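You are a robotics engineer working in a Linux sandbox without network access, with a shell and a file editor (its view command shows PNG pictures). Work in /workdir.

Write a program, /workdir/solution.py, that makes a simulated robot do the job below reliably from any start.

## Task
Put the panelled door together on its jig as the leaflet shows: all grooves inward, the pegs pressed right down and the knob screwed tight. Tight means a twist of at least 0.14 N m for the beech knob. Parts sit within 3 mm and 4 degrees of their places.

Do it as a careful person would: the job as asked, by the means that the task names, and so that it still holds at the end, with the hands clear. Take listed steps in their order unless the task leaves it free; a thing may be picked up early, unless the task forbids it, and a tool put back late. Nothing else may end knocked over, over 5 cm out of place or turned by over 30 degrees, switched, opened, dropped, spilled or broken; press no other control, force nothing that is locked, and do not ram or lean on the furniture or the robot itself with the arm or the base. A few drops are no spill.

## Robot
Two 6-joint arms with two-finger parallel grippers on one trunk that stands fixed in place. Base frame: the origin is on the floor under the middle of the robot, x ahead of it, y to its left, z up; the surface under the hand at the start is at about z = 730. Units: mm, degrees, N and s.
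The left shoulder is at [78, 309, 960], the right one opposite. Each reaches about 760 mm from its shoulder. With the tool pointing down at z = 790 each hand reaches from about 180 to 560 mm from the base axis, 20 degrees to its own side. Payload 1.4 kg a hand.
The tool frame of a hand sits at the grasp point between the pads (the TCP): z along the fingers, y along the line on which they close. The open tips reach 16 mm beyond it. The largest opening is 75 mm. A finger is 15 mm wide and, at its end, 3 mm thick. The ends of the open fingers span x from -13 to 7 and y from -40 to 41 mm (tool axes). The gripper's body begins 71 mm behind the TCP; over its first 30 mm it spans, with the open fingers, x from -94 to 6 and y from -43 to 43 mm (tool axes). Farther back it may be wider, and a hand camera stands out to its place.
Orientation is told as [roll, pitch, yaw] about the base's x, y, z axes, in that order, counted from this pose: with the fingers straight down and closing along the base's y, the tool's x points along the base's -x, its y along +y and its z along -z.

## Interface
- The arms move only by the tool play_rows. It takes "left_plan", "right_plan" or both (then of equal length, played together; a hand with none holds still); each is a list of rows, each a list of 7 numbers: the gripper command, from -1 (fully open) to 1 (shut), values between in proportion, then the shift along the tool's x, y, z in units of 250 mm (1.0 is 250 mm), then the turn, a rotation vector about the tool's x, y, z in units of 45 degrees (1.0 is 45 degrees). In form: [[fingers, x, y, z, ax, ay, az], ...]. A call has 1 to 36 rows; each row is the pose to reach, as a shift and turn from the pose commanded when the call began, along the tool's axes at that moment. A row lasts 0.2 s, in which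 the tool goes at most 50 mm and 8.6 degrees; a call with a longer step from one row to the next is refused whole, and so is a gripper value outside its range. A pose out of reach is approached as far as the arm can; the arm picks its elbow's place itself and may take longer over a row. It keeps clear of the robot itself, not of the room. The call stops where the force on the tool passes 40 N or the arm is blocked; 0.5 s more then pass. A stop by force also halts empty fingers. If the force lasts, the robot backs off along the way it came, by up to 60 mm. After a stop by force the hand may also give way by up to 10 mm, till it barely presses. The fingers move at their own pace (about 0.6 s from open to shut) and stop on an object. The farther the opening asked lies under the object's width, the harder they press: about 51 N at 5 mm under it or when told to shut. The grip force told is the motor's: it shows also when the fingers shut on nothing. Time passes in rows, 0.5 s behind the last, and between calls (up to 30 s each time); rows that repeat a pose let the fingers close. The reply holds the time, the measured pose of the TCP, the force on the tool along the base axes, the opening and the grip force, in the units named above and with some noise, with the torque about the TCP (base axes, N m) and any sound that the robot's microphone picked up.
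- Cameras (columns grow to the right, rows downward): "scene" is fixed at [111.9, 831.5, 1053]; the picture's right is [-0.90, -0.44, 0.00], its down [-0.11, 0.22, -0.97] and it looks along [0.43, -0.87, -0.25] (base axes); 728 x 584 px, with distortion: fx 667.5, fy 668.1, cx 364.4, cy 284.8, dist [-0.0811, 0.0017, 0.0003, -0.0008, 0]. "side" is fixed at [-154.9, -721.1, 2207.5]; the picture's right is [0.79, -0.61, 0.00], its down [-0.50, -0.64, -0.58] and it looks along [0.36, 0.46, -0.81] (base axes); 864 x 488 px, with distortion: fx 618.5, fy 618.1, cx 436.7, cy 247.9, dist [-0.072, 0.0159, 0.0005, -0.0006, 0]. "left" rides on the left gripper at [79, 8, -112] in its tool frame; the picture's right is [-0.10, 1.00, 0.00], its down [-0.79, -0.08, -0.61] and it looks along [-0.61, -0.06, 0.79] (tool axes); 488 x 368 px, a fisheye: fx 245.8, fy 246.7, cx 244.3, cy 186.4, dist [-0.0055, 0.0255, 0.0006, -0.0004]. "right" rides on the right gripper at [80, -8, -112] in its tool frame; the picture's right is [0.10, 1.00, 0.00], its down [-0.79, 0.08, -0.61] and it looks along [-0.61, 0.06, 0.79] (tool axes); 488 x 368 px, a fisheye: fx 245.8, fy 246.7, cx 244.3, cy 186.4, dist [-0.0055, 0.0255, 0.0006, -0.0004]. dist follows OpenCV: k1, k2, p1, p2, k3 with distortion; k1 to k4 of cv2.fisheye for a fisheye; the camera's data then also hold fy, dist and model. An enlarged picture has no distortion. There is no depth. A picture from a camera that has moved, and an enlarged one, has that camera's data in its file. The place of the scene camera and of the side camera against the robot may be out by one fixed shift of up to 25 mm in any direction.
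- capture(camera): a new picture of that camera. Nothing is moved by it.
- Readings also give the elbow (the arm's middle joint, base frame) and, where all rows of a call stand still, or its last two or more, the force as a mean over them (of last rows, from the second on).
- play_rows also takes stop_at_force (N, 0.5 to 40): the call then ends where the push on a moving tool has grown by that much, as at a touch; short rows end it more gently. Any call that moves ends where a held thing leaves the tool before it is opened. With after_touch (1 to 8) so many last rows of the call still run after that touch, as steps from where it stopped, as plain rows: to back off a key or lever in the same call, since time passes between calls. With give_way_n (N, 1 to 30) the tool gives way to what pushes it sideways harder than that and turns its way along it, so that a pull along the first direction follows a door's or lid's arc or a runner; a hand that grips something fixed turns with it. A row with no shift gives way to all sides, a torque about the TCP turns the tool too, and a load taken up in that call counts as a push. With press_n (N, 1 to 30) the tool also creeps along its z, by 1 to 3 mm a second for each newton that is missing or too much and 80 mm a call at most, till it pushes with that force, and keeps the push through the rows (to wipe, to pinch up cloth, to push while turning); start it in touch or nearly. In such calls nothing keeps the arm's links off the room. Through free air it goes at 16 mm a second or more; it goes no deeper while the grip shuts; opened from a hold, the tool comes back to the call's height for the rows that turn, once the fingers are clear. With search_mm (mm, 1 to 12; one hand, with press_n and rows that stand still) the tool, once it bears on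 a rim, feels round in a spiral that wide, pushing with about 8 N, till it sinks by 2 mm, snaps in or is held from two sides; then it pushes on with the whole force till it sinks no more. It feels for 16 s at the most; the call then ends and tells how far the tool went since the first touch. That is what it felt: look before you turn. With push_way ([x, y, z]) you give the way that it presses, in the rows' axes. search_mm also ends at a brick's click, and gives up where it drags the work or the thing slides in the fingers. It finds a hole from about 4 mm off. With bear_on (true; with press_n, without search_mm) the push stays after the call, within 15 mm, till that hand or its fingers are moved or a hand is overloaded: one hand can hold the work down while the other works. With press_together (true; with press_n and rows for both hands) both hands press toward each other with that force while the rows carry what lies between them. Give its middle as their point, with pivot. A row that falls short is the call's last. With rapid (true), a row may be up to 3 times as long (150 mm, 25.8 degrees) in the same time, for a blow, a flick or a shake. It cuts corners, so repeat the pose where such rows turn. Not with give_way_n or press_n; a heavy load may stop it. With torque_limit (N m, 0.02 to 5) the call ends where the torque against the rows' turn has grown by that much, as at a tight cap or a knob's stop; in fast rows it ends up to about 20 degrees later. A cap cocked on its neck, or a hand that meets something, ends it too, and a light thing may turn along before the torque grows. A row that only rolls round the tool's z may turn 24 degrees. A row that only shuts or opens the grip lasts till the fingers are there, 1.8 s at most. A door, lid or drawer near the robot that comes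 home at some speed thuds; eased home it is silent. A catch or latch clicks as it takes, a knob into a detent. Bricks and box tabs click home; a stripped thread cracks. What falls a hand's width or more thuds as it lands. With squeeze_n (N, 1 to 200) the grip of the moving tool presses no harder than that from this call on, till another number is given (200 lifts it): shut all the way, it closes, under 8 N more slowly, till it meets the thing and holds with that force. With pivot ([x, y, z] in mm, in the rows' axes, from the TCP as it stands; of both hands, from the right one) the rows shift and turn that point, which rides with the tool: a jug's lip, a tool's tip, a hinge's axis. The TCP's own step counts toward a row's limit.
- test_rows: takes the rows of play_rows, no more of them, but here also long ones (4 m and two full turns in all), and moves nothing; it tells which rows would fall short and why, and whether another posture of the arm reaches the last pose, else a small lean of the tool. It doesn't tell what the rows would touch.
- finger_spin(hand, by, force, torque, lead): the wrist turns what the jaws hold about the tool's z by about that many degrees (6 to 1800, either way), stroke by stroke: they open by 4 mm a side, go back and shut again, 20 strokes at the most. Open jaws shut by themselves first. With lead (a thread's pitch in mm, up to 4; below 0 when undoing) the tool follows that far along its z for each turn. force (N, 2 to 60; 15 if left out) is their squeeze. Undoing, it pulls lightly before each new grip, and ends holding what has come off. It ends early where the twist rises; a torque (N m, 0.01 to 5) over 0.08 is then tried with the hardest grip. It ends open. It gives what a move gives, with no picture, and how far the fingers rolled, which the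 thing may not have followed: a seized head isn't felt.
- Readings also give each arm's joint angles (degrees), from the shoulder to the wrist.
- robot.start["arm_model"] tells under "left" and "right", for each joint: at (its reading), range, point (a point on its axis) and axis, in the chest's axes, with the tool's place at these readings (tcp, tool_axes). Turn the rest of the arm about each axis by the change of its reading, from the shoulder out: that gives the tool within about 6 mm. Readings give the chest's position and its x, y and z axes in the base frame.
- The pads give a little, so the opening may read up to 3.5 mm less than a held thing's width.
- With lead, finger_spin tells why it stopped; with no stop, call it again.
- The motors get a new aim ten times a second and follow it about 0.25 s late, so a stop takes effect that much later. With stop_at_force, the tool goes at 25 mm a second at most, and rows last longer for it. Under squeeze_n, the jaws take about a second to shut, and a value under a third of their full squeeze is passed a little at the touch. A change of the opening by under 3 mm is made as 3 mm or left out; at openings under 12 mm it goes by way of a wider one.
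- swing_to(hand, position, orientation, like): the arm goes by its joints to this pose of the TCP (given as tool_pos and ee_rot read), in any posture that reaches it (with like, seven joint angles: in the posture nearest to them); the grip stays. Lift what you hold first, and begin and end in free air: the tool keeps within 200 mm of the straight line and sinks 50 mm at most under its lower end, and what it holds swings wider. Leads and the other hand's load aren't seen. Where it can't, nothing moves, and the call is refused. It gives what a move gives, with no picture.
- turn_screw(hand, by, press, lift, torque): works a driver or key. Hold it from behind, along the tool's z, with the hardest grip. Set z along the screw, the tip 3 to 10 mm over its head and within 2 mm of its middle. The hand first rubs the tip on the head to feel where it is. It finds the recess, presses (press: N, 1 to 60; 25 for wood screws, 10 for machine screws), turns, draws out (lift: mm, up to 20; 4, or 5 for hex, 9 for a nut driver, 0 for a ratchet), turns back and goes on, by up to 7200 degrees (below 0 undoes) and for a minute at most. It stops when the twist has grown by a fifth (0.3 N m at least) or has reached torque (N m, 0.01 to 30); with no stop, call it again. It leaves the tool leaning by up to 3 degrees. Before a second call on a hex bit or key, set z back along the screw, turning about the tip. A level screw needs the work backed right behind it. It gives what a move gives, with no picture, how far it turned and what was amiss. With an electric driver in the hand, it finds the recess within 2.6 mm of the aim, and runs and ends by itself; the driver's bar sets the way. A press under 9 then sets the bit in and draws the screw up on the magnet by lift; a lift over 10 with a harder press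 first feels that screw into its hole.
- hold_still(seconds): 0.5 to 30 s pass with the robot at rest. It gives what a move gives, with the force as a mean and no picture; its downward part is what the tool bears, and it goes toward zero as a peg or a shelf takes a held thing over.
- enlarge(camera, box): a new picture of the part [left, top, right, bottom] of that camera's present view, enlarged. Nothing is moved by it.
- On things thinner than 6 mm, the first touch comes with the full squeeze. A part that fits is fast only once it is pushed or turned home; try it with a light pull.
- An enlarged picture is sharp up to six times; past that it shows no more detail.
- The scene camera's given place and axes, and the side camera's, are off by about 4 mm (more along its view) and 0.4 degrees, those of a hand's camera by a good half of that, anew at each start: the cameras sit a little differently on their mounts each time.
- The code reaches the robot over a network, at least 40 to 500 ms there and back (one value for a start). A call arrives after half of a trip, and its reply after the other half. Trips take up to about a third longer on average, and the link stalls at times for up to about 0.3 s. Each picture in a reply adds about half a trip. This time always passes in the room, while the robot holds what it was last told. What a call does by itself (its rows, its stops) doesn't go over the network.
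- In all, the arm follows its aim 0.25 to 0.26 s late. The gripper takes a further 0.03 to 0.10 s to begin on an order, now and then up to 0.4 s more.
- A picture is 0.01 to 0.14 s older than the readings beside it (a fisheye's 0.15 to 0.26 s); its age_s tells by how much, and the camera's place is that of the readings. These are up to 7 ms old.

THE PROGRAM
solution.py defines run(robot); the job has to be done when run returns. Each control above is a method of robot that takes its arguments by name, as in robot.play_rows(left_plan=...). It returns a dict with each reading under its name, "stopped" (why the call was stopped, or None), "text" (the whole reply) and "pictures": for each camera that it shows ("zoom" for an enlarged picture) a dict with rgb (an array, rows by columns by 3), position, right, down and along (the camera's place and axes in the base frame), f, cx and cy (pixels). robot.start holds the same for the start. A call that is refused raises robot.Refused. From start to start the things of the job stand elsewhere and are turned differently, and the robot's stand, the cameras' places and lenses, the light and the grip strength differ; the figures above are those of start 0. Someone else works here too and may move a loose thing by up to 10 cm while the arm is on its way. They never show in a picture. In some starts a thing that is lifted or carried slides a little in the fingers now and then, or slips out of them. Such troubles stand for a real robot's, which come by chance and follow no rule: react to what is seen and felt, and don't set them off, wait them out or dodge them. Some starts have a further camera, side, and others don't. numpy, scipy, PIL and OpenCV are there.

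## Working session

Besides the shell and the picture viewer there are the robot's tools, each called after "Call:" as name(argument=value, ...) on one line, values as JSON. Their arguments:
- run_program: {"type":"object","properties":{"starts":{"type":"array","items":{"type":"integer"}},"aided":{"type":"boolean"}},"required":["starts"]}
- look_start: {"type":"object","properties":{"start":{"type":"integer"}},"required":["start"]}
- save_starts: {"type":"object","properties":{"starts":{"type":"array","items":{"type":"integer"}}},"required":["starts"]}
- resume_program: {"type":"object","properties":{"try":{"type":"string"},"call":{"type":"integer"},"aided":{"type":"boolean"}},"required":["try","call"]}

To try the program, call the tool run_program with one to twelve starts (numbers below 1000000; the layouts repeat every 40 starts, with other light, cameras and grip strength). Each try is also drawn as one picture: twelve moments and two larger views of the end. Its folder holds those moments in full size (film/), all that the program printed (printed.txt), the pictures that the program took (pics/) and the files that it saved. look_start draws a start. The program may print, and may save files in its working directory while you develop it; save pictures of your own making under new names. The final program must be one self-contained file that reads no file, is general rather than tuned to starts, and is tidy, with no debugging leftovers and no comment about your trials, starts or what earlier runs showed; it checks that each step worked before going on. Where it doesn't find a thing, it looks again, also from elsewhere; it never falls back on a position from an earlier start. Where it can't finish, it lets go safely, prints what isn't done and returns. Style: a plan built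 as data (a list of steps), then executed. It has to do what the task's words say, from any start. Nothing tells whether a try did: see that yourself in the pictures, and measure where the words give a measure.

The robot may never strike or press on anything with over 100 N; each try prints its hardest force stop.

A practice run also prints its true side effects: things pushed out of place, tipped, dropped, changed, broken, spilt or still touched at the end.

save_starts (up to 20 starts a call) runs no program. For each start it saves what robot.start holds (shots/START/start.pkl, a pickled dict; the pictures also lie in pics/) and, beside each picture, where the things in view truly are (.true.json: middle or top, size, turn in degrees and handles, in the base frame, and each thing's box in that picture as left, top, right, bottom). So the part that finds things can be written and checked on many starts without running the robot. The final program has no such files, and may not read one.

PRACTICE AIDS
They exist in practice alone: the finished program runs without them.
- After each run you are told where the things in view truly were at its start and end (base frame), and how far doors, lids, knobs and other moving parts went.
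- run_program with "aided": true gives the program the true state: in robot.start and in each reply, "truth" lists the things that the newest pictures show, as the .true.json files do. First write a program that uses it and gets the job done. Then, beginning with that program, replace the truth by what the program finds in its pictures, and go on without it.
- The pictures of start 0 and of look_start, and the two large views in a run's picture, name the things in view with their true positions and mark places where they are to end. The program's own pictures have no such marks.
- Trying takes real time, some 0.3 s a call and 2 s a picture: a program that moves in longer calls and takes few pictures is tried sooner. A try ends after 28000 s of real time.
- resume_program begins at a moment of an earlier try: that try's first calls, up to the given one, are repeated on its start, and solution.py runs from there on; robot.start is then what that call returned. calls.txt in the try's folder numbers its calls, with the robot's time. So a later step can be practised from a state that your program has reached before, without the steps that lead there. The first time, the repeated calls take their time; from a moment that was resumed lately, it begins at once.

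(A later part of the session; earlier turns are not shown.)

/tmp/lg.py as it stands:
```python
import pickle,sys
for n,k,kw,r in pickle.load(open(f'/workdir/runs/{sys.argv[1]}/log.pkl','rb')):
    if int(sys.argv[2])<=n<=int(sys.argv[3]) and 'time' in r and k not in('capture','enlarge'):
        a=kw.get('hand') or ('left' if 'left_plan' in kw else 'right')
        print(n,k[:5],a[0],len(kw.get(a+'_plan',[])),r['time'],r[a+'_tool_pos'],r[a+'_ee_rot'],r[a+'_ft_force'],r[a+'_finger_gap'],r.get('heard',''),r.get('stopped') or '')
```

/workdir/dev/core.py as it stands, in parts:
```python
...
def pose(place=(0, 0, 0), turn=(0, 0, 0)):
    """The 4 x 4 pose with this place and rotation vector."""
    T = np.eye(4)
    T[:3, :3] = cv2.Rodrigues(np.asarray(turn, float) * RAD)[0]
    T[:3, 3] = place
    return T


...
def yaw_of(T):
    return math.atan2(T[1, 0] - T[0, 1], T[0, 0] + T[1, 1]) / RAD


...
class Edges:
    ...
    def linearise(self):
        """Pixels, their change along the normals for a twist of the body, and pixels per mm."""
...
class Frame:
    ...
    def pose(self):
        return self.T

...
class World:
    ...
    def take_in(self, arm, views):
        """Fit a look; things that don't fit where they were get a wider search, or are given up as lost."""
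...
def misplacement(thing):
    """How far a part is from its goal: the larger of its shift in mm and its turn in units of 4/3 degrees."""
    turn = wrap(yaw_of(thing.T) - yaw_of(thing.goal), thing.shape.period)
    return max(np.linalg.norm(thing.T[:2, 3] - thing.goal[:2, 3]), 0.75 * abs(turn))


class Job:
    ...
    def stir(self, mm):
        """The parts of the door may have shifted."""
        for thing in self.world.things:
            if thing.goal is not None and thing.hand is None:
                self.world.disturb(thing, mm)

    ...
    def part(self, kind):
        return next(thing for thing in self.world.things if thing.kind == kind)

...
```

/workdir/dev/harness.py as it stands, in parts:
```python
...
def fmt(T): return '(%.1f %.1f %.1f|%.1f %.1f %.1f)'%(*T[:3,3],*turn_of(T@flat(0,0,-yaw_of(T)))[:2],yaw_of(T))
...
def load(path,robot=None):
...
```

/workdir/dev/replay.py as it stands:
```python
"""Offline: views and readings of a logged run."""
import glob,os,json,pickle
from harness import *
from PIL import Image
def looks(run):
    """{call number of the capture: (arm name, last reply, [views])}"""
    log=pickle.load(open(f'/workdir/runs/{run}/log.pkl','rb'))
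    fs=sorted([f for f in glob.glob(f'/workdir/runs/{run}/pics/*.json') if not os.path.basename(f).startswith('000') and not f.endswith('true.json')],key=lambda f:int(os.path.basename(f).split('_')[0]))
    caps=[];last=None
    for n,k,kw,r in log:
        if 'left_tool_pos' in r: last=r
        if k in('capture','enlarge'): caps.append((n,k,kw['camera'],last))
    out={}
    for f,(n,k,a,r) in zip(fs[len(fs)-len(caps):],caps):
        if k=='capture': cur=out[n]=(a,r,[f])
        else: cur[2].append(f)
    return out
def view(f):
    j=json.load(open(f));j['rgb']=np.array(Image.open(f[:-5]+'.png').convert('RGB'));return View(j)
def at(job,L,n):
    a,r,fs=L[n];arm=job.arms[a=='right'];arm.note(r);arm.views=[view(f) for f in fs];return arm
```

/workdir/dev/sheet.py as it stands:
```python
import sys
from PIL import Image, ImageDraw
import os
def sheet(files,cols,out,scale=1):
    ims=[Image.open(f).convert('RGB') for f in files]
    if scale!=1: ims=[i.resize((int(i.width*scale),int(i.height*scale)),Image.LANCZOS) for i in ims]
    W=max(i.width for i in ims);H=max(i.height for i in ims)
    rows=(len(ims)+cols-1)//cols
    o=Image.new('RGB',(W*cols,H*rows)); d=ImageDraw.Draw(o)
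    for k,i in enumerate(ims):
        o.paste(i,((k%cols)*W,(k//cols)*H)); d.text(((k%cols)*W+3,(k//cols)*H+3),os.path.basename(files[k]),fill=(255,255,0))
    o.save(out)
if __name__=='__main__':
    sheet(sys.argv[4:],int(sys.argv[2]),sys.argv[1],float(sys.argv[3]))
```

```bash
cd /workdir; cat > /tmp/st2.py <<'E'
import sys,re,glob;sys.path.insert(0,'/workdir/dev')
from harness import *
for run in sys.argv[1:]:
    fs=sorted(glob.glob(run+'/snap_*.pkl'),key=lambda f:int(f.split('_')[-1][:-4]))[-8:]
    print(run)
    for f in fs:
        job=load(f);s=job.part('knob stile');h=job.part('hinge stile')
        print('  ',f.split('_')[-1][:-4],fmt(s.T),'%.1f'%misplacement(s) if s.goal is not None else '',fmt(h.T),fmt(job.part('knob').T))
E
OMP_NUM_THREADS=1 python3 /tmp/st2.py runs/041_start49 runs/041_start52 runs/041_start82;  sed -n '/===== 18/,$p' runs/041_start49/trace.txt | cut -c1-170 | head -12; sed -n '/===== 18/,$p' runs/041_start52/trace.txt | cut -c1-170 | head -9
```

```text
runs/041_start49
   383 (-92.8 -0.7 0.0|0.0 0.0 90.0) 0.8 (69.3 -0.1 -0.0|0.0 0.0 90.0) (-128.7 -372.1 0.0|0.0 0.0 0.8)
   419 (-92.6 -0.3 0.0|0.0 0.0 89.9) 0.4 (69.5 -0.6 -0.0|0.0 0.0 90.1) (-128.2 -372.2 0.0|0.0 0.0 1.0)
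   445 (-93.2 -0.3 0.0|0.0 0.0 89.9) 0.8 (69.4 0.0 -0.0|0.0 0.0 90.1) (-128.1 -372.3 0.0|0.0 0.0 1.0)
   480 (-92.7 -0.1 0.0|0.0 0.0 90.1) 0.3 (69.6 0.2 -0.0|0.0 0.0 90.1) (-128.1 -372.3 0.0|0.0 0.0 1.1)
   512 (-93.1 -0.1 0.0|0.0 0.0 90.1) 0.6 (69.5 0.1 -0.0|0.0 0.0 90.0) (-128.1 -372.3 0.0|0.0 0.0 1.2)
   531 (-92.7 -0.1 0.0|0.0 0.0 90.1) 0.3 (69.5 0.6 0.0|0.0 0.0 90.1) (-92.8 25.9 24.0|0.0 0.0 0.0)
   623 (-93.5 3.2 0.0|0.0 0.0 89.9) 3.3 (70.0 0.1 -0.0|0.0 0.0 90.5) (-92.8 25.9 20.0|0.0 0.0 0.0)
   696 (-93.8 3.2 0.0|0.0 0.0 90.1) 3.5 (69.2 -0.6 -0.0|0.0 0.0 90.0) (-92.8 25.9 20.0|0.0 0.0 0.0)
runs/041_start52
   416 (-92.7 -0.7 0.0|0.0 0.0 90.1) 0.7 (69.4 0.5 0.0|0.0 0.0 90.0) (-129.1 -372.2 0.0|0.0 0.0 -0.3)
   449 (-92.8 -0.8 -0.0|0.0 0.0 90.0) 0.8 (69.3 -0.3 -0.0|0.0 0.0 90.0) (-129.0 -372.3 0.0|0.0 0.0 -0.3)
   474 (-93.0 -0.6 0.0|0.0 0.0 90.1) 0.8 (69.3 0.2 0.0|0.0 0.0 90.0) (-128.8 -372.4 0.0|0.0 0.0 -0.3)
   507 (-93.2 -0.2 0.0|0.0 0.0 90.3) 0.7 (69.6 0.3 0.0|0.0 0.0 90.1) (-128.3 -372.4 0.0|0.0 0.0 -0.4)
   531 (-93.1 -0.4 0.0|0.0 0.0 90.1) 0.8 (69.4 0.2 0.0|0.0 0.0 90.1) (-128.2 -372.3 0.0|0.0 0.0 -0.4)
   549 (-93.1 -0.3 0.0|0.0 0.0 90.1) 0.7 (69.3 0.5 0.0|0.0 0.0 90.1) (-93.2 25.7 24.0|0.0 0.0 0.0)
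   635 (-94.6 4.0 0.0|0.0 0.0 89.6) 4.5 (68.6 -0.3 -0.0|0.0 0.0 89.8) (-93.2 25.7 20.0|0.0 0.0 0.0)
   708 (-93.5 4.0 0.0|0.0 0.0 90.3) 4.1 (69.5 -0.1 -0.0|0.0 0.0 90.1) (-93.2 25.7 20.0|0.0 0.0 0.0)
runs/041_start82
   501 (-92.9 -0.7 0.0|0.0 0.0 89.9) 0.8 (70.2 0.3 -0.0|0.0 0.0 90.2) (-128.4 -372.3 0.0|0.0 0.0 0.2)
   526 (-92.6 -0.0 0.0|0.0 0.0 89.9) 0.1 (69.9 0.4 -0.0|0.0 0.0 90.1) (-128.4 -372.3 0.0|0.0 0.0 0.2)
   549 (-93.0 -0.1 0.0|0.0 0.0 90.0) 0.6 (69.7 0.4 -0.0|0.0 0.0 90.1) (-128.2 -372.4 0.0|0.0 0.0 0.3)
   572 (-93.5 -0.2 0.0|0.0 0.0 90.1) 1.0 (69.2 0.6 -0.0|0.0 0.0 90.0) (-128.2 -372.4 0.0|0.0 0.0 0.3)
   610 (-92.8 -0.3 -0.0|0.0 0.0 90.0) 0.4 (69.0 0.1 -0.0|0.0 0.0 90.0) (-128.2 -372.4 0.0|0.0 0.0 0.3)
   645 (-92.7 -0.1 0.0|0.0 0.0 90.0) 0.2 (69.3 0.2 -0.0|0.0 0.0 90.0) (-92.7 25.9 24.0|0.0 0.0 0.0)
   737 (-94.4 3.9 0.0|0.0 0.0 89.6) 4.4 (68.7 -0.3 -0.0|0.0 0.0 90.0) (-92.7 25.9 20.0|0.0 0.0 0.0)
   814 (-93.5 3.9 0.0|0.0 0.0 90.2) 4.0 (69.1 -0.4 -0.0|0.0 0.0 90.1) (-92.7 25.9 20.0|0.0 0.0 0.0)
[623 1442s] ===== 18 squaring the door
[626 1445s]  look l (-93.6 26.9 79.5|-0.0 -0.1 -90.1) corr [-0.4  0.  -0.4] k:0/0.00/0.0 F(-92.8 25.9 20.0|0.0 0.0 0.0) [0.2 0.2 0. ] 49.8
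[627 1445s]  look l (-93.8 26.7 79.5|-0.0 -0.1 -90.1) corr [-0.1 -0.1 -0. ] k:0/0.00/0.0 F(-92.8 25.9 20.0|0.0 0.0 0.0) [0.2 0.2 0. ] 49.8
[633 1462s]  look l (-93.7 25.1 77.9|-0.2 0.1 -89.5) corr [ 0.4  0.2 -0.1] k:0/0.00/0.0 F(-92.8 25.9 20.0|0.0 0.0 0.0) [ 0.9 -1.  -0.1] 50.0
[634 1462s]  look l (-93.7 25.0 77.8|-0.2 0.1 -89.5) corr [ 0.  -0.  -0.1] k:0/0.00/0.0 F(-92.8 25.9 20.0|0.0 0.0 0.0) [ 0.9 -1.  -0.1] 50.0
[640 1478s]  look l (-93.5 26.4 76.7|0.0 0.4 -90.0) corr [-0.1 -0.1 -0.2] k:0/0.00/0.0 F(-92.8 25.9 20.0|0.0 0.0 0.0) [ 0.8  0.8 -0.6] 49.8
[641 1478s]  look l (-93.6 26.3 76.7|0.0 0.3 -90.0) corr [-0.  -0.1 -0. ] k:0/0.00/0.0 F(-92.8 25.9 20.0|0.0 0.0 0.0) [ 0.8  0.8 -0.6] 49.8
[647 1494s]  look l (-93.8 27.9 79.1|0.3 0.3 -90.0) corr [ 0.2  0.1 -0.2] k:0/0.00/0.0 F(-92.8 25.9 20.0|0.0 0.0 0.0) [ 0.  -0.6 -0.4] 49.8
[647 1494s] squaring the door: the door is not square. Trying again.
[650 1498s]  look l (-94.0 28.1 77.6|-0.0 0.0 -89.9) corr [ 0.  -0.2 -0.2] k:0/0.00/0.0 F(-92.8 25.9 20.0|0.0 0.0 0.0) [ 0.  -0.5  0.1] 49.8
[651 1498s]  look l (-94.1 28.0 77.6|-0.0 0.0 -89.9) corr [-0.  -0.1 -0.1] k:0/0.00/0.0 F(-92.8 25.9 20.0|0.0 0.0 0.0) [ 0.  -0.5  0.1] 49.8
[657 1514s]  look l (-94.4 28.8 78.1|0.4 0.2 -90.0) corr [-0.2 -0.4 -0. ] k:0/0.00/0.0 F(-92.8 25.9 20.0|0.0 0.0 0.0) [-0.4 -0.4  0.3] 50.0
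[635 1507s] ===== 18 squaring the door
[638 1511s]  look l (-95.6 29.2 78.3|0.1 -0.1 -90.2) corr [-0.1 -0.1 -0.3] sm:49/0.69/0.4 k:0/0.00/0.0 F(-93.2 25.7 20.0|0.0 0.0 0.0) [-0.5  1.1 -0.5] 50.0
[639 1511s]  look l (-95.6 29.1 78.3|0.1 -0.1 -90.2) corr [-0. -0. -0.] sm:46/0.70/0.4 k:0/0.00/0.0 F(-93.2 25.7 20.0|0.0 0.0 0.0) [-0.5  1.1 -0.5] 50.0
[645 1528s]  look l (-94.8 27.0 77.0|-0.6 -0.1 -89.7) corr [-0.3  0.4 -0.1] sm:51/0.65/0.3 k:0/0.00/0.0 F(-93.2 25.7 20.0|0.0 0.0 0.0) [-0.1 -1.  -0.2] 49.8
[646 1528s]  look l (-94.8 27.0 76.9|-0.6 -0.1 -89.7) corr [-0.   0.  -0.1] sm:51/0.71/0.4 k:0/0.00/0.0 F(-93.2 25.7 20.0|0.0 0.0 0.0) [-0.1 -1.  -0.2] 49.8
[652 1544s]  look l (-95.0 29.7 76.8|0.1 0.5 -90.0) corr [-0.3 -0.5  0.1] sm:46/0.65/0.3 k:0/0.00/0.0 F(-93.2 25.7 20.0|0.0 0.0 0.0) [0.2 0.2 0.9] 49.8
[653 1544s]  look l (-95.1 29.7 76.8|0.1 0.5 -90.0) corr [-0.1 -0.  -0. ] sm:46/0.72/0.4 k:0/0.00/0.0 F(-93.2 25.7 20.0|0.0 0.0 0.0) [0.2 0.2 0.9] 49.8
[660 1564s]  look l (-94.2 29.5 76.5|0.0 0.2 -90.2) corr [ 0.9  0.3 -0.2] sm:43/0.65/0.3 k:0/0.00/0.0 F(-93.2 25.7 20.0|0.0 0.0 0.0) [-0.4  1.4  1. ] 49.8
[660 1564s] squaring the door: the door is not square. Trying again.
```

```bash
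cd /workdir/runs; ls 041_start52/look_05[5-9]* 041_start52/look_06[0-4]* | tr '\n' ' ' | sed 's/041_start52.look_//g'; python3 ../dev/sheet.py /tmp/a.png 2 1.3 041_start52/look_0638.jpg 041_start49/look_0626.jpg 041_start52/look_055[0-3].jpg 041_start60/look_0762.jpg
```

```text
0554.jpg 0560.jpg 0565.jpg 0570.jpg 0575.jpg 0580.jpg 0585.jpg 0590.jpg 0595.jpg 0600.jpg 0605.jpg 0610.jpg 0615.jpg 0620.jpg 0625.jpg 0630.jpg 0638.jpg 0639.jpg 0645.jpg 0646.jpg Traceback (most recent call last):
  File "/workdir/runs/../dev/sheet.py", line 14, in <module>
    sheet(sys.argv[4:],int(sys.argv[2]),sys.argv[1],float(sys.argv[3]))
    ~~~~~^^^^^^^^^^^^^^^^^^^^^^^^^^^^^^^^^^^^^^^^^^^^^^^^^^^^^^^^^^^^^^
  File "/workdir/runs/../dev/sheet.py", line 5, in sheet
    ims=[Image.open(f).convert('RGB') for f in files]
         ~~~~~~~~~~^^^
    fp = builtins.open(filename, "rb")
FileNotFoundError: [Errno 2] No such file or directory: '041_start52/look_055[0-3].jpg'
```

View /tmp/a.png

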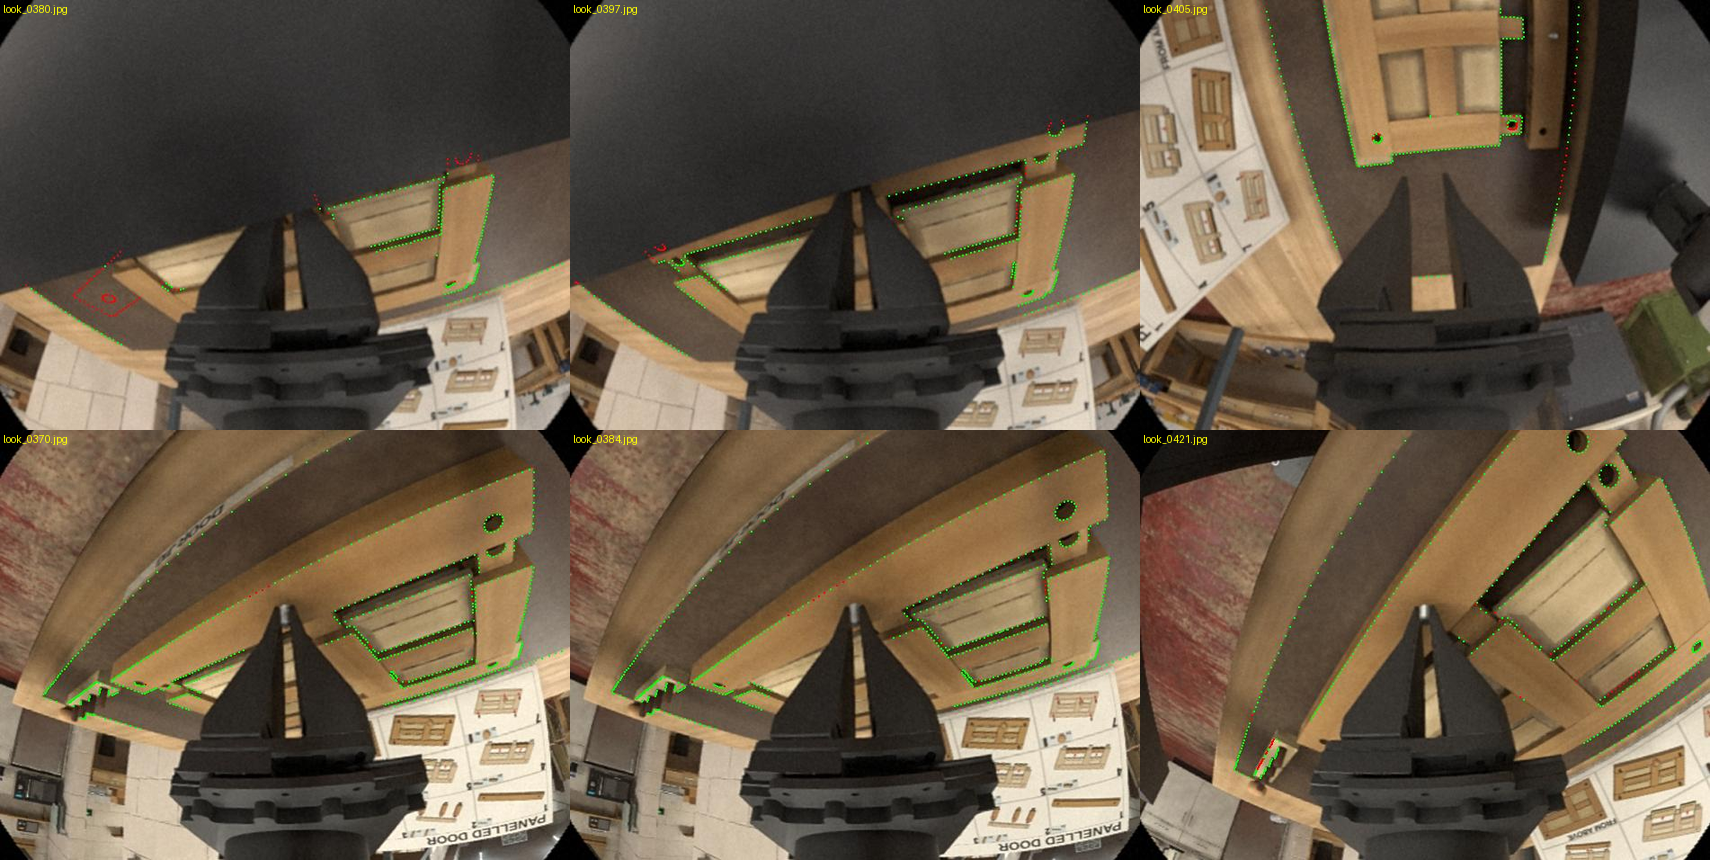

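```bash
cd /workdir/runs; python3 ../dev/sheet.py /tmp/b.png 2 1.2 041_start52/look_0638.jpg 041_start49/look_0626.jpg 041_start52/look_0554.jpg 041_start60/look_0762.jpg
```

```text
(no output)
```

View /tmp/b.png

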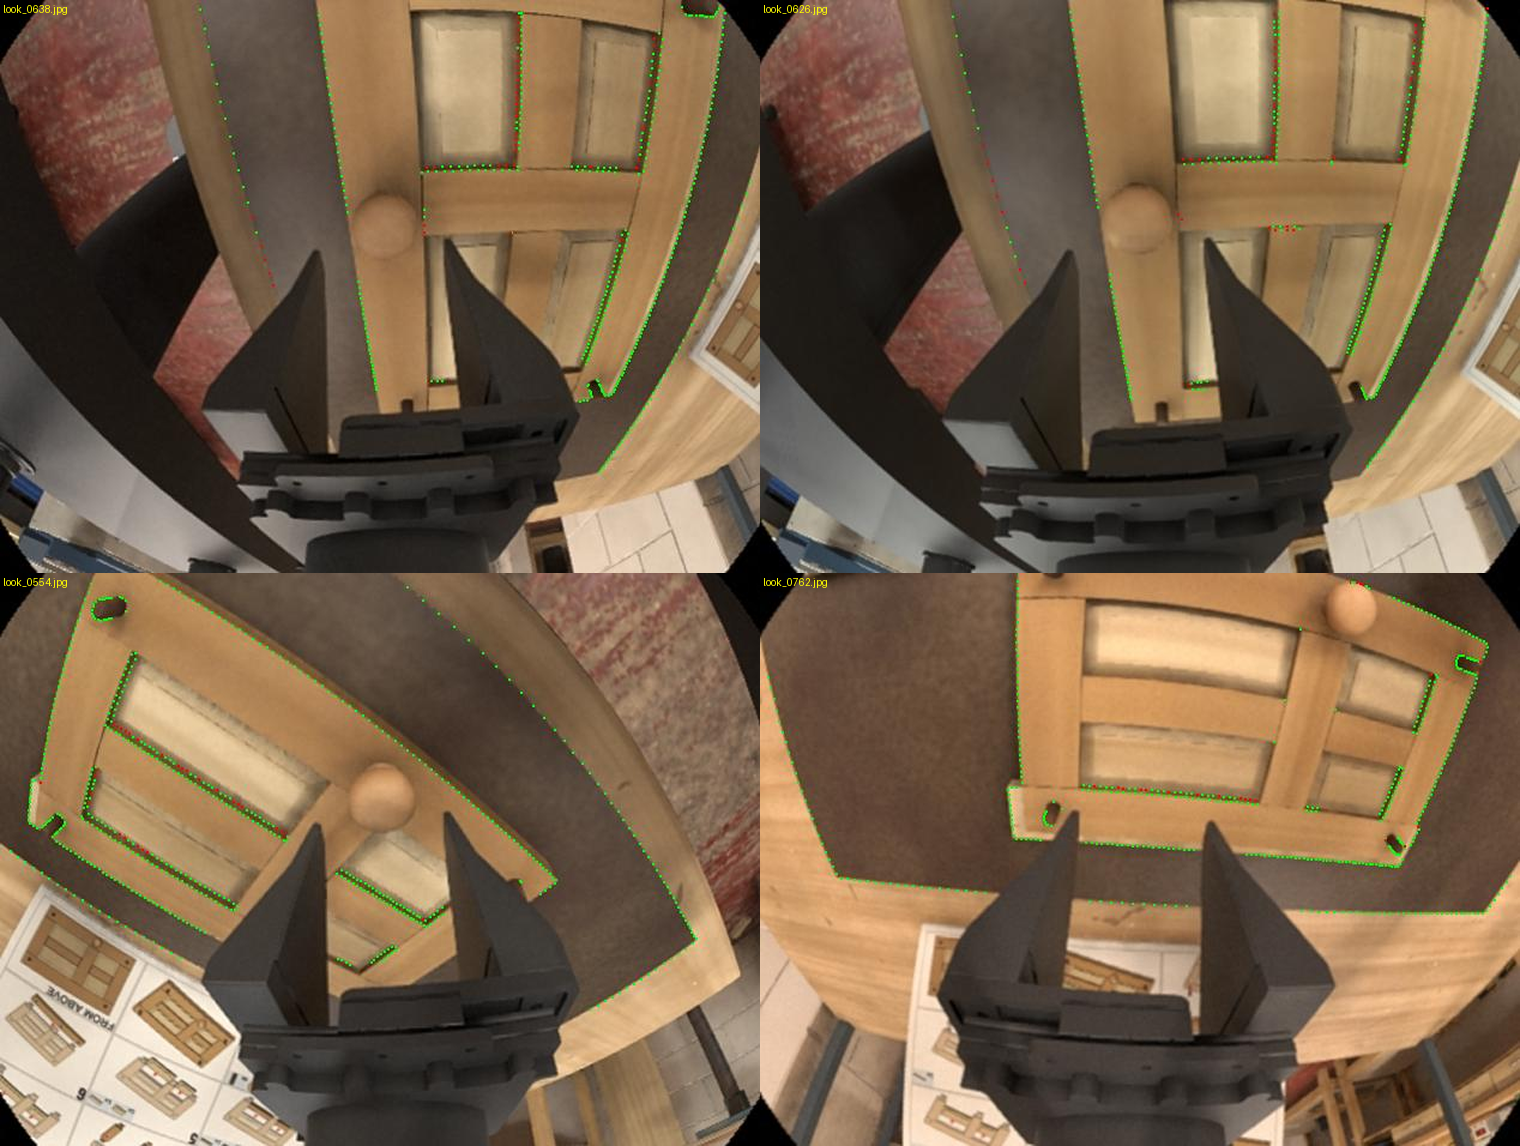

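```bash
cd /workdir; cat > /tmp/r1.py <<'E'
import sys;sys.path.insert(0,'/workdir/dev')
from replay import *
run=sys.argv[1];n0=int(sys.argv[2]);n1=int(sys.argv[3])
job=load(f'/workdir/runs/{run}/snap_{n0}.pkl');L=looks(run);W=job.world;s=job.part('knob stile')
for n in sorted(L):
    if n0<n<=n1:
        arm=at(job,L,n);job.stir(0.7);f=W.take_in(arm,arm.views)
        ey=[]
        for e in W.edges:
            if e.body is s:
                px,J,pm=e.linearise();m=np.abs(J[:,1])>2*np.abs(J[:,0])
                ey+= [tuple(p.round().astype(int)) for p in e.points[m]]
        print(n,'%.0f'%yaw_of(arm.pose()@TOOL_DOWN),fmt(s.T),np.sqrt(np.diag(W.P)[s.index[:2]]).round(1),len(ey),[tuple(map(int,p)) for p in ey[::4]][:4])
E
OMP_NUM_THREADS=1 python3 /tmp/r1.py 041_start52 549 640
```

```text
554 45 (-92.9 -0.1 0.0|0.0 0.0 90.1) [0.4 0.2] 10 [(-160, -17, 20), (-160, 0, 20), (160, 17, 20)]
560 45 (-93.4 0.8 0.0|0.0 0.0 90.0) [0.4 0.3] 6 [(-160, -4, 20), (-133, -1, 20)]
565 45 (-93.6 1.5 0.0|0.0 0.0 89.9) [0.5 0.3] 6 [(-160, -4, 20), (-133, -1, 20)]
570 45 (-93.7 1.7 0.0|0.0 0.0 89.9) [0.5 0.3] 6 [(-160, -4, 20), (-133, -1, 20)]
575 45 (-93.8 1.9 0.0|0.0 0.0 89.9) [0.5 0.3] 6 [(-160, -4, 20), (-133, -1, 20)]
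580 45 (-93.9 2.1 0.0|0.0 0.0 89.9) [0.5 0.3] 6 [(-160, -4, 20), (-133, -1, 20)]
585 45 (-93.8 2.5 0.0|0.0 0.0 89.8) [0.5 0.3] 6 [(-160, -4, 20), (-133, -1, 20)]
590 45 (-93.9 2.4 0.0|0.0 0.0 89.7) [0.5 0.3] 5 [(-160, -4, 20), (-133, -5, 20)]
595 45 (-94.0 2.6 0.0|0.0 0.0 89.8) [0.5 0.3] 6 [(-160, -4, 20), (-133, -1, 20)]
600 45 (-94.2 3.0 0.0|0.0 0.0 89.8) [0.5 0.3] 6 [(-160, -4, 20), (-133, -1, 20)]
605 45 (-94.1 3.1 0.0|0.0 0.0 89.8) [0.5 0.3] 6 [(-160, -4, 20), (-133, -1, 20)]
610 45 (-94.5 3.2 0.0|0.0 0.0 89.8) [0.5 0.3] 6 [(-160, -4, 20), (-133, -1, 20)]
615 45 (-94.4 3.6 0.0|0.0 0.0 89.8) [0.5 0.3] 6 [(-160, -4, 20), (-133, -1, 20)]
620 45 (-94.5 3.7 0.0|0.0 0.0 89.8) [0.5 0.3] 6 [(-160, -4, 20), (-133, -1, 20)]
625 45 (-95.0 3.7 0.0|0.0 0.0 89.8) [0.5 0.3] 6 [(-160, -4, 20), (-133, -1, 20)]
630 -75 (-94.7 3.9 0.0|0.0 0.0 89.5) [0.9 0.2] 0 []
638 -90 (-94.8 4.0 0.0|0.0 0.0 89.4) [1.1 0.2] 0 []
639 -90 (-94.8 4.0 0.0|0.0 0.0 89.5) [1.3 0.2] 0 []
```

```bash
cd /workdir; for f in runs/04[01]_*/trace.txt runs/03[89]_*/trace.txt; do grep -B2 -A3 'left the tool' $f | cut -c1-175 | sed "s/^/${f:14:3} /" | grep -v 'Trying' ; done | head -60
```

```text
104 [23 123s] < pick True
104 [24 123s]  look l (42.6 291.1 44.0|0.1 -7.5 -0.2) corr [-0.2 -1.3 -0.5] mr:46/0.91/0.8 L(60.7 291.3 23.8|0.2 0.7 0.0) [-0.2  0.2 -1.4] 35.6
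104 [25 128s]   !! play_rows stopped in row 12 (left hand): the held thing left the tool; the commanded pose is now the measured one None
104 [30 139s]  look l (8.5 132.4 207.7|-9.8 0.5 89.7) corr [-1.2 -0.7 -0.7] j:62/0.79/0.0 mr:0/0.00/0.0 F(14.3 123.3 0.0|0.0 0.0 0.1) [ 1.1  0.1 -0.1] 0.7
104 [33 152s]  look l (-8.3 304.6 215.8|-0.0 -0.2 -90.0) corr [ 0.  -1.1  0.4] j:48/0.69/0.0 hs:42/0.62/0.3 mr:0/0.00/0.0 F(14.3 123.3 0.0|0.0 0.0 0.1) [-0.5  0.3  0.1] 0.7
125 [52 183s] > pick end rail right off0 tilt0
125 [56 203s]  look r (-57.7 107.3 49.9|-0.1 -0.1 -0.3) corr [ 0.6 -2.7  0.6] er:133/0.97/0.9 F(-59.4 109.4 0.0|0.0 0.0 -0.1) [-0.1  1.  -0.6] 60.1
125 [60 216s]   !! play_rows stopped in row 5 (right hand): the held thing left the tool; the commanded pose is now the measured one None
125 [65 227s]  look r (-12.3 62.8 204.0|11.8 0.3 90.1) corr [-1.8  0.6 -0.5] er:0/0.00/0.0 F(-59.8 108.0 0.0|0.0 0.0 -0.1) [ 0.5  1.2 -0.5] 0.0
125 [65 227s] > pick end rail right off0 tilt0
125 --
125 [103 336s]  look l (64.0 280.5 45.5|0.0 0.6 5.6) corr [-0.4 -0.3  0.1] er:67/0.97/1.0 L(64.1 280.3 27.1|-0.0 0.9 5.7) [ 0.9  0.3 -1.2] 39.6
125 [103 336s] > put_down end rail left off0 tilt0
125 [104 340s]   !! play_rows stopped in row 9 (left hand): the held thing left the tool; the commanded pose is now the measured one None
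125 [110 360s]  look r (-10.6 60.6 207.0|12.0 -0.3 90.1) corr [-0.5 -0.5  0. ] hs:48/0.79/0.8 ks:65/0.94/0.4 er:0/0.00/0.0 F(-2.5 192.3 0.0|0.0 0.0 33.5) [-0.1 -0.4  0.5] 60.1
125 [113 377s]  look l (10.4 307.4 211.8|0.0 -0.4 90.1) corr [0.2 0.1 0.3] er:0/0.00/0.0 lm:108/0.94/0.5 F(-2.5 192.3 0.0|0.0 0.0 33.5) [ 0.5  0.  -0.1] 0.0sed: -e expression #1, char 9: unknown option to 's'
sed: -e expression #1, char 9: unknown option to 's'
sed: -e expression #1, char 9: unknown option to 's'
sed: -e expression #1, char 9: unknown option to 's'
sed: -e expression #1, char 9: unknown option to 's'
sed: -e expression #1, char 9: unknown option to 's'
sed: -e expression #1, char 9: unknown option to 's'
sed: -e expression #1, char 9: unknown option to 's'
sed: -e expression #1, char 9: unknown option to 's'
sed: -e expression #1, char 9: unknown option to 's'
sed: -e expression #1, char 9: unknown option to 's'
sed: -e expression #1, char 9: unknown option to 's'
sed: -e expression #1, char 9: unknown option to 's'
sed: -e expression #1, char 9: unknown option to 's'
sed: -e expression #1, char 9: unknown option to 's'
```

```bash
cd /workdir/runs; grep -n 'look' 041_start104/trace.txt | sed -n '8,16p' | cut -c1-150; grep -n 'look' 041_start46/trace.txt | sed -n '5,14p' | cut -c1-150; tail -22 041_start47/trace.txt | cut -c1-170
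```

```text
17:[33 152s]  look l (-8.3 304.6 215.8|-0.0 -0.2 -90.0) corr [ 0.  -1.1  0.4] j:48/0.69/0.0 hs:42/0.62/0.3 mr:0/0.00/0.0 F(14.3 123.3 0.0|0.0 0.0 0.1)
18:[36 167s]  look r (6.2 -133.8 211.5|9.9 -0.3 -89.7) corr [ 0.1 -0.8 -0.2] mr:0/0.00/0.0 F(14.3 123.3 0.0|0.0 0.0 0.1) [1.3 0.1 1.4] 74.9
19:[39 181s]  look r (-6.7 -269.2 210.2|-10.0 -0.1 89.9) corr [-0.   0.3  0.4] hs:49/0.88/0.0 mr:0/0.00/0.0 F(14.3 123.3 0.0|0.0 0.0 0.1) [1.9 0.  0.6
20:[42 197s]  look l (33.5 101.9 170.0|0.1 -25.2 -0.1) corr [-0.8  0.5 -0.9] j:111/0.88/0.0 mr:0/0.00/0.0 F(14.3 123.3 0.0|0.0 0.0 0.1) [-0.1  0.4  0.
21:[44 203s]  look l (-92.9 102.8 178.7|0.5 0.2 -0.0) corr [ 0.1  0.8 -0.7] j:117/0.87/0.4 mr:0/0.00/0.0 F(14.3 123.3 0.0|0.0 0.0 0.1) [-0.2 -0.2 -0.2
22:[46 211s]  look l (34.0 318.8 166.0|-0.3 -24.7 -0.2) corr [-0.6 -1.4  0.1] j:84/0.77/0.0 hs:73/0.86/0.4 mr:0/0.00/0.0 F(14.3 123.3 0.0|0.0 0.0 0.1)
23:[48 217s]  look l (-92.3 322.6 179.4|0.1 0.2 0.3) corr [0.1 1.2 0. ] j:102/0.82/0.0 hs:119/0.91/0.5 mr:0/0.00/0.0 F(14.3 123.3 0.0|0.0 0.0 0.1) [ 0
24:[51 231s]  look r (36.0 -102.0 171.5|-0.2 -25.7 0.2) corr [-0.4  0.4 -0.5] j:111/0.89/0.0 mr:0/0.00/0.0 er:63/0.59/0.2 F(14.3 123.3 0.0|0.0 0.0 0.1
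25:[53 238s]  look r (-91.5 -102.6 178.3|-0.3 0.0 0.1) corr [ 0.6  0.1 -0.1] j:150/0.94/0.4 mr:0/0.00/0.0 er:99/0.72/0.3 F(14.3 123.3 0.0|0.0 0.0 0.1)
11:[17 100s]  look l (62.7 292.9 48.2|-0.7 0.0 0.2) corr [ 0.9  1.1 -0.2] mr:0/0.00/0.0 F(62.1 292.5 0.0|0.0 0.0 0.1) [-0.4 -0.8 -0.7] 55.9
13:[19 107s]  look l (3.9 306.0 212.4|-0.1 0.4 89.6) corr [-0.8 -1.1  0.4] mr:0/0.00/0.0 F(62.1 292.7 0.0|0.0 0.0 0.2) [ 0.6 -0.3  0.2] 55.9
14:[21 114s]  look l (5.6 138.3 208.3|-9.7 -0.2 90.4) corr [-0.2  0.6 -0.3] mr:0/0.00/0.0 F(62.1 292.7 0.0|0.0 0.0 0.2) [0.1 0.6 0.3] 55.9
15:[24 131s]  look r (9.5 -140.5 206.2|9.9 -0.2 -90.2) corr [ 0.1 -1.  -0.7] hs:59/0.80/0.7 mr:0/0.00/0.0 F(62.1 292.7 0.0|0.0 0.0 0.2) [ 1.7 -0.8  0.
16:[27 144s]  look r (-5.9 -299.0 210.6|0.2 -0.0 90.3) corr [0.8 0.7 0.1] mr:0/0.00/0.0 F(62.0 292.7 0.0|0.0 0.0 0.2) [-0.8 -0.3 -0.1] 75.0
17:[30 157s]  look l (113.1 323.1 181.1|-0.1 -0.6 -0.0) corr [-0.   0.8 -0.1] mr:0/0.00/0.0 F(62.1 292.6 0.0|0.0 0.0 0.2) [0.2 0.2 0.2] 55.9
18:[32 164s]  look l (-56.0 323.1 173.2|0.2 9.6 0.0) corr [ 1.8 -0.2 -0.9] mr:0/0.00/0.0 F(62.0 292.6 0.0|0.0 0.0 0.2) [ 1.  -0.5  0. ] 55.9
19:[34 172s]  look l (111.9 115.5 180.2|0.1 0.1 45.1) corr [-0.  -0.2 -0.2] mr:0/0.00/0.0 F(62.1 292.6 0.0|0.0 0.0 0.1) [ 0.  -0.6  1.5] 55.9
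20:[36 178s]  look l (-57.8 102.9 173.1|0.1 9.9 0.3) corr [ 1.1 -0.2 -0.8] mr:0/0.00/0.0 F(62.1 292.6 0.0|0.0 0.0 0.1) [ 0.7 -0.5  0.2] 55.9
21:[39 193s]  look r (76.6 -103.1 176.0|-0.1 -11.9 0.0) corr [-1.8  0.9 -0.5] mr:0/0.00/0.0 F(62.1 292.6 0.0|0.0 0.0 0.1) [ 0.3 -0.6  0. ] 75.0
[358 982s]  look r (-71.5 78.4 21.7|14.2 -1.2 90.6) corr [-0.4  0.6  0.1] sp:27/1.00/1.0 L(-71.2 81.0 0.9|0.2 -1.4 90.1) [-1.3 -0.7  0.8] 55.4
[358 982s] < feed True
[358 982s] > release short panel right off0 tilt-16
[362 988s]  look r (-72.8 76.0 43.9|13.4 -0.6 90.5) corr [ 0.2  0.4 -0.3] sp:51/1.00/1.0 F(-71.6 80.9 0.0|0.0 0.0 90.4) [-1.4 -2.2 -0.7] 64.5
[362 988s] > nudge short panel
[367 1007s]  look l (-108.9 79.9 44.3|-0.0 -0.1 -89.8) corr [ 0.3  0.7 -0.2] sp:39/1.00/1.0 F(-71.6 80.8 0.0|0.0 0.0 90.4) [-1.1  0.8 -0.9] 0.0
[373 1023s]  look l (-90.3 80.5 40.1|0.2 0.3 -89.9) corr [-0.   1.1 -0.8] sp:17/1.00/1.0 F(-50.2 80.8 0.0|0.0 0.0 90.4) [ 1.5 -0.2 -0.6] 0.0
[373 1023s] DONE 9 second short panel (from 335) (-50.2 80.8 0.0|0.0 0.0 90.4)
[373 1023s] ===== 10 second long panel
[373 1023s] > pick long panel right off0 tilt0
[377 1042s]  look r (124.3 -288.4 53.2|-0.2 -9.6 -90.3) corr [ 0.2 -1.9 -0.2] lp:94/1.00/1.0 F(128.1 -285.4 0.0|0.0 0.0 90.0) [-0.2 -0.7 -0.6] 67.6
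[382 1056s] < pick False
[382 1056s] > pick long panel right off0 tilt0
[385 1060s]  look r (120.9 -285.7 46.5|-0.1 -8.8 -90.0) corr [ 0.2  0.1 -0.2] lp:94/1.00/1.0 F(132.1 -285.4 0.0|0.0 0.0 90.1) [ 0.7 -0.5 -0.4] 67.6
[390 1075s] < pick False
[390 1075s] > pick long panel right off0 tilt0
[393 1080s]  look r (126.0 -285.8 48.5|0.1 -9.1 -89.9) corr [ 0.1 -0.  -0. ] lp:54/1.00/1.0 F(151.3 -284.3 0.0|0.0 0.0 90.2) [0.7 0.2 0.8] 67.3
[393 1080s] < pick False
[393 1080s] second long panel: no hand can take the long panel to its place. Trying again.
[396 1087s] second long panel: no hand can take the long panel to its place. Trying again.
[396 1087s] TROUBLE no hand can take the long panel to its place
[396 1087s] SNAP 
```

```bash
cd /workdir/runs; python3 /tmp/lg.py 041_start47 374 393 | cut -c1-200;  python3 ../dev/sheet.py /tmp/b.png 3 0.9 041_start47/look_0377.jpg 041_start47/look_0385.jpg 041_start47/look_0393.jpg 041_start46/look_0019.jpg 041_start104/look_0030.jpg 041_start104/look_0044.jpg
```

```text
374 play_ l 28 1033.8 [272.0, 421.9, 1002.4] [0.7, -1.2, -0.3] [0.7, -0.1, 0.3] 0.0  
375 play_ r 2 1035.1 [271.8, -418.0, 1001.0] [0.9, 0.9, 1.0] [-0.6, -0.3, -1.1] 67.6  
376 play_ r 28 1041.7 [608.0, -280.4, 803.9] [8.6, 0.3, -89.1] [-0.2, -0.7, -0.6] 67.6  
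378 play_ r 16 1046.7 [609.6, -278.1, 776.1] [7.9, 0.4, -88.9] [-3.2, 0.3, 0.1] 67.6  
379 play_ r 11 1049.9 [610.9, -278.4, 773.5] [8.4, 0.5, -88.8] [1.2, 0.2, -0.1] 67.6  
380 play_ r 2 1051.8 [610.9, -278.2, 773.5] [8.4, 0.6, -88.8] [-1.5, -0.7, 0.4] 49.7  
381 play_ r 2 1053.4 [610.8, -278.4, 773.6] [8.4, 0.6, -88.8] [0.7, -0.9, -0.4] 67.6  
382 play_ r 7 1055.8 [605.6, -278.0, 797.2] [8.0, 0.4, -88.7] [0.7, -0.6, -1.2] 67.6  
383 play_ r 2 1058.2 [605.6, -277.9, 797.2] [8.0, 0.4, -88.7] [0.1, -0.2, -0.4] 67.6  
384 play_ r 6 1060.3 [604.5, -278.2, 797.4] [7.8, 0.3, -88.8] [0.7, -0.5, -0.4] 67.6  
386 play_ r 15 1065.1 [612.4, -278.3, 773.1] [7.7, 0.3, -88.8] [-2.6, 0.3, -0.2] 67.6  
387 play_ r 11 1068.3 [613.2, -278.6, 773.7] [8.3, 0.5, -88.6] [0.3, 0.7, 0.1] 67.6  
388 play_ r 2 1071.5 [617.8, -278.3, 782.7] [9.2, 0.7, -88.7] [-0.8, 0.8, 0.4] 0.0  
389 play_ r 2 1073.2 [617.6, -278.6, 782.5] [9.2, 0.4, -88.7] [-1.2, -0.9, -0.3] 67.3  
390 play_ r 6 1075.4 [606.1, -278.5, 794.7] [7.4, 0.5, -88.7] [0.2, 0.5, 0.5] 67.3  
391 play_ r 2 1077.8 [606.2, -278.5, 794.9] [7.4, 0.5, -88.7] [-0.3, 0.7, -0.3] 67.3  
392 play_ r 6 1079.9 [609.6, -278.6, 799.4] [8.1, 0.5, -88.7] [0.7, 0.2, 0.8] 67.3  
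```

View /tmp/b.png

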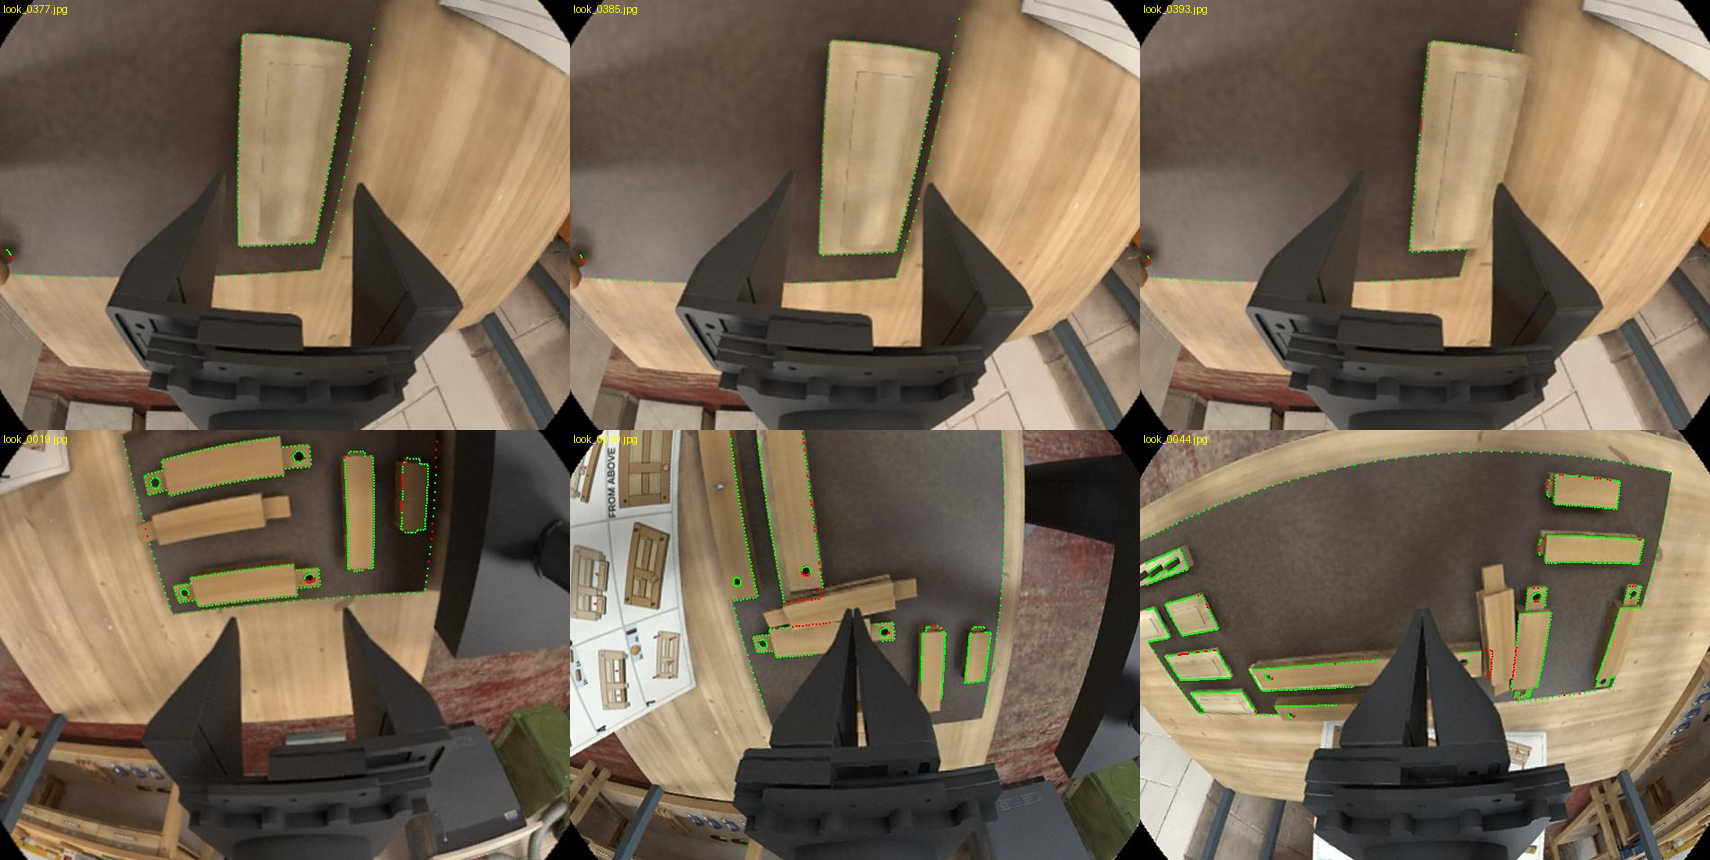

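```bash
cd /workdir; cp -r dev/src dev/bak/f; cat > /tmp/pt.py <<'E'
import sys,re,glob;sys.path.insert(0,'/workdir/dev')
from harness import *
for run in sys.argv[1:]:
    f=sorted(glob.glob(run+'/snap_*.pkl'),key=lambda f:int(f.split('_')[-1][:-4]))[-1]
    print(run[-3:],['%.1f'%a.play_of_tip for a in load(f).arms],end=' ')
E
OMP_NUM_THREADS=1 python3 /tmp/pt.py runs/041_*; echo; python3 /tmp/lg.py 041_start50 308 315 | cut -c1-150; python3 /tmp/lg.py 041_start50 154 157 | cut -c1-150; python3 /tmp/lg.py 041_start56 378 384 | cut -c1-150; python3 /tmp/lg.py 041_start104 22 26 | cut -c1-150; python3 /tmp/lg.py 041_start125 102 105 | cut -c1-150; cat dev/src/1_geometry.py | sed -n '1,131p' | grep -n 'def \|^[A-Z_]* =\|import' | cut -c1-150
```

```text
101 ['2.1', '1.0'] 104 ['1.0', '1.0'] 125 ['1.6', '2.1'] t46 ['1.0', '1.0'] t47 ['1.8', '1.8'] t49 ['2.3', '2.8'] t50 ['1.6', '3.0'] t51 ['2.3', '2.5'] t52 ['1.6', '3.0'] t56 ['2.0', '2.6'] t60 ['3.0', '2.1'] t82 ['2.0', '1.0'] 
308 play_ r 11 762.4 [285.8, 199.7, 777.5] [-2.0, -15.0, 94.7] [-1.2, -1.3, 1.4] 55.8  
310 play_ r 11 765.9 [295.3, 199.6, 776.6] [-2.0, -14.9, 94.7] [0.3, 1.5, 2.6] 55.8  
312 play_ r 15 770.3 [312.0, 194.5, 774.9] [-2.5, -15.1, 94.5] [-1.0, -0.4, 1.0] 55.8  
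314 play_ r 18 775.3 [277.8, 198.0, 774.6] [-1.4, -13.5, 94.5] [1.8, 1.5, 2.6] 55.8  
154 play_ r 11 414.4 [430.2, -174.0, 772.2] [-2.3, -9.3, 94.8] [0.6, -0.1, -0.2] 75.0  
155 play_ r 2 417.0 [430.3, -174.1, 772.3] [-2.3, -9.2, 94.8] [0.3, 0.5, 0.2] 55.3  
156 play_ r 7 418.5 [429.4, -174.3, 796.9] [-2.0, -8.9, 94.9] [0.0, 0.2, -1.1] 38.9  stopped in row 6 (right hand): the held thing left the tool; the 
157 play_ r 5 420.3 [428.8, -174.5, 796.4] [-1.8, -9.0, 94.8] [-0.5, -0.7, -0.8] 0.0  
378 play_ r 11 860.1 [534.1, -30.6, 785.2] [3.4, -21.0, 57.9] [-2.4, -1.0, 0.6] 25.9  
379 play_ r 11 862.9 [534.5, -31.0, 785.5] [3.0, -20.9, 58.1] [1.4, 1.2, 0.1] 25.9  
380 play_ r 2 865.4 [534.1, -30.8, 785.2] [3.2, -20.9, 58.1] [-0.6, -0.5, -0.3] 4.7  
381 play_ r 6 867.1 [532.1, -30.7, 801.0] [3.9, -20.2, 57.9] [-0.4, -0.2, -1.7] 4.7  
383 play_ r 26 869.7 [527.5, -22.8, 827.2] [3.2, -21.1, 58.1] [0.0, -0.5, -0.7] 0.0  stopped in row 6 (right hand): the held thing left the tool; the 
384 play_ r 5 871.2 [527.5, -22.8, 827.2] [3.2, -21.1, 58.1] [0.9, 0.1, 0.3] 0.0  
22 play_ l 2 121.0 [528.2, 243.4, 771.7] [1.4, -8.8, -4.7] [0.4, 0.5, -0.1] 35.6  
23 play_ l 7 123.4 [527.9, 244.8, 795.5] [1.4, -8.6, -4.6] [-0.2, 0.2, -1.4] 35.6  
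25 play_ l 25 128.0 [479.2, 74.4, 809.3] [1.3, -9.1, -4.5] [-2.8, 2.1, -0.2] 0.7  stopped in row 12 (left hand): the held thing left the tool; the com
26 play_ l 5 129.9 [479.2, 74.2, 809.7] [1.3, -9.1, -4.6] [0.3, -0.7, -0.9] 0.7  
102 play_ l 7 336.3 [399.2, 237.1, 796.0] [2.8, 3.6, 6.2] [0.9, 0.3, -1.2] 39.6  
104 play_ l 16 340.4 [333.2, 151.5, 785.6] [4.4, 0.4, 33.9] [-0.3, 1.1, 0.6] 5.6  stopped in row 9 (left hand): the held thing left the tool; the comm
105 play_ l 5 342.4 [333.4, 151.7, 785.7] [4.4, 0.4, 34.0] [-0.3, 0.1, 0.7] 0.0  
8:import contextlib
9:import itertools
10:import math
12:import cv2
13:import numpy as np
17:RAD = math.pi / 180
18:TOOL_DOWN = np.diag([-1.0, 1.0, -1.0, 1.0])
19:JOINT_LIMITS = np.array([[-148, 173], [-88, 118], [2, 175], [-88, 88], [2, 178], [-118, 118]], float)
20:JOINT_HOME = np.array([0, 0, 90, 90, 90, 0], float)
23:def pose(place=(0, 0, 0), turn=(0, 0, 0)):
31:def flat(x, y, yaw=0.0, z=0.0):
35:def inv(T):
42:def apply(T, points):
46:def moved(T, x=0.0, y=0.0, z=0.0):
52:def turn_of(T):
56:def yaw_of(T):
60:def tilt_of(T):
64:def wrap(angle, period=360.0):
68:def unit(v):
72:def adjoint(T):
82:def from_reading(place, angles):
87:def to_reading(T):
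93:def chain(side, q):
106:def forward(side, q):
110:def inverse(side, T):
```

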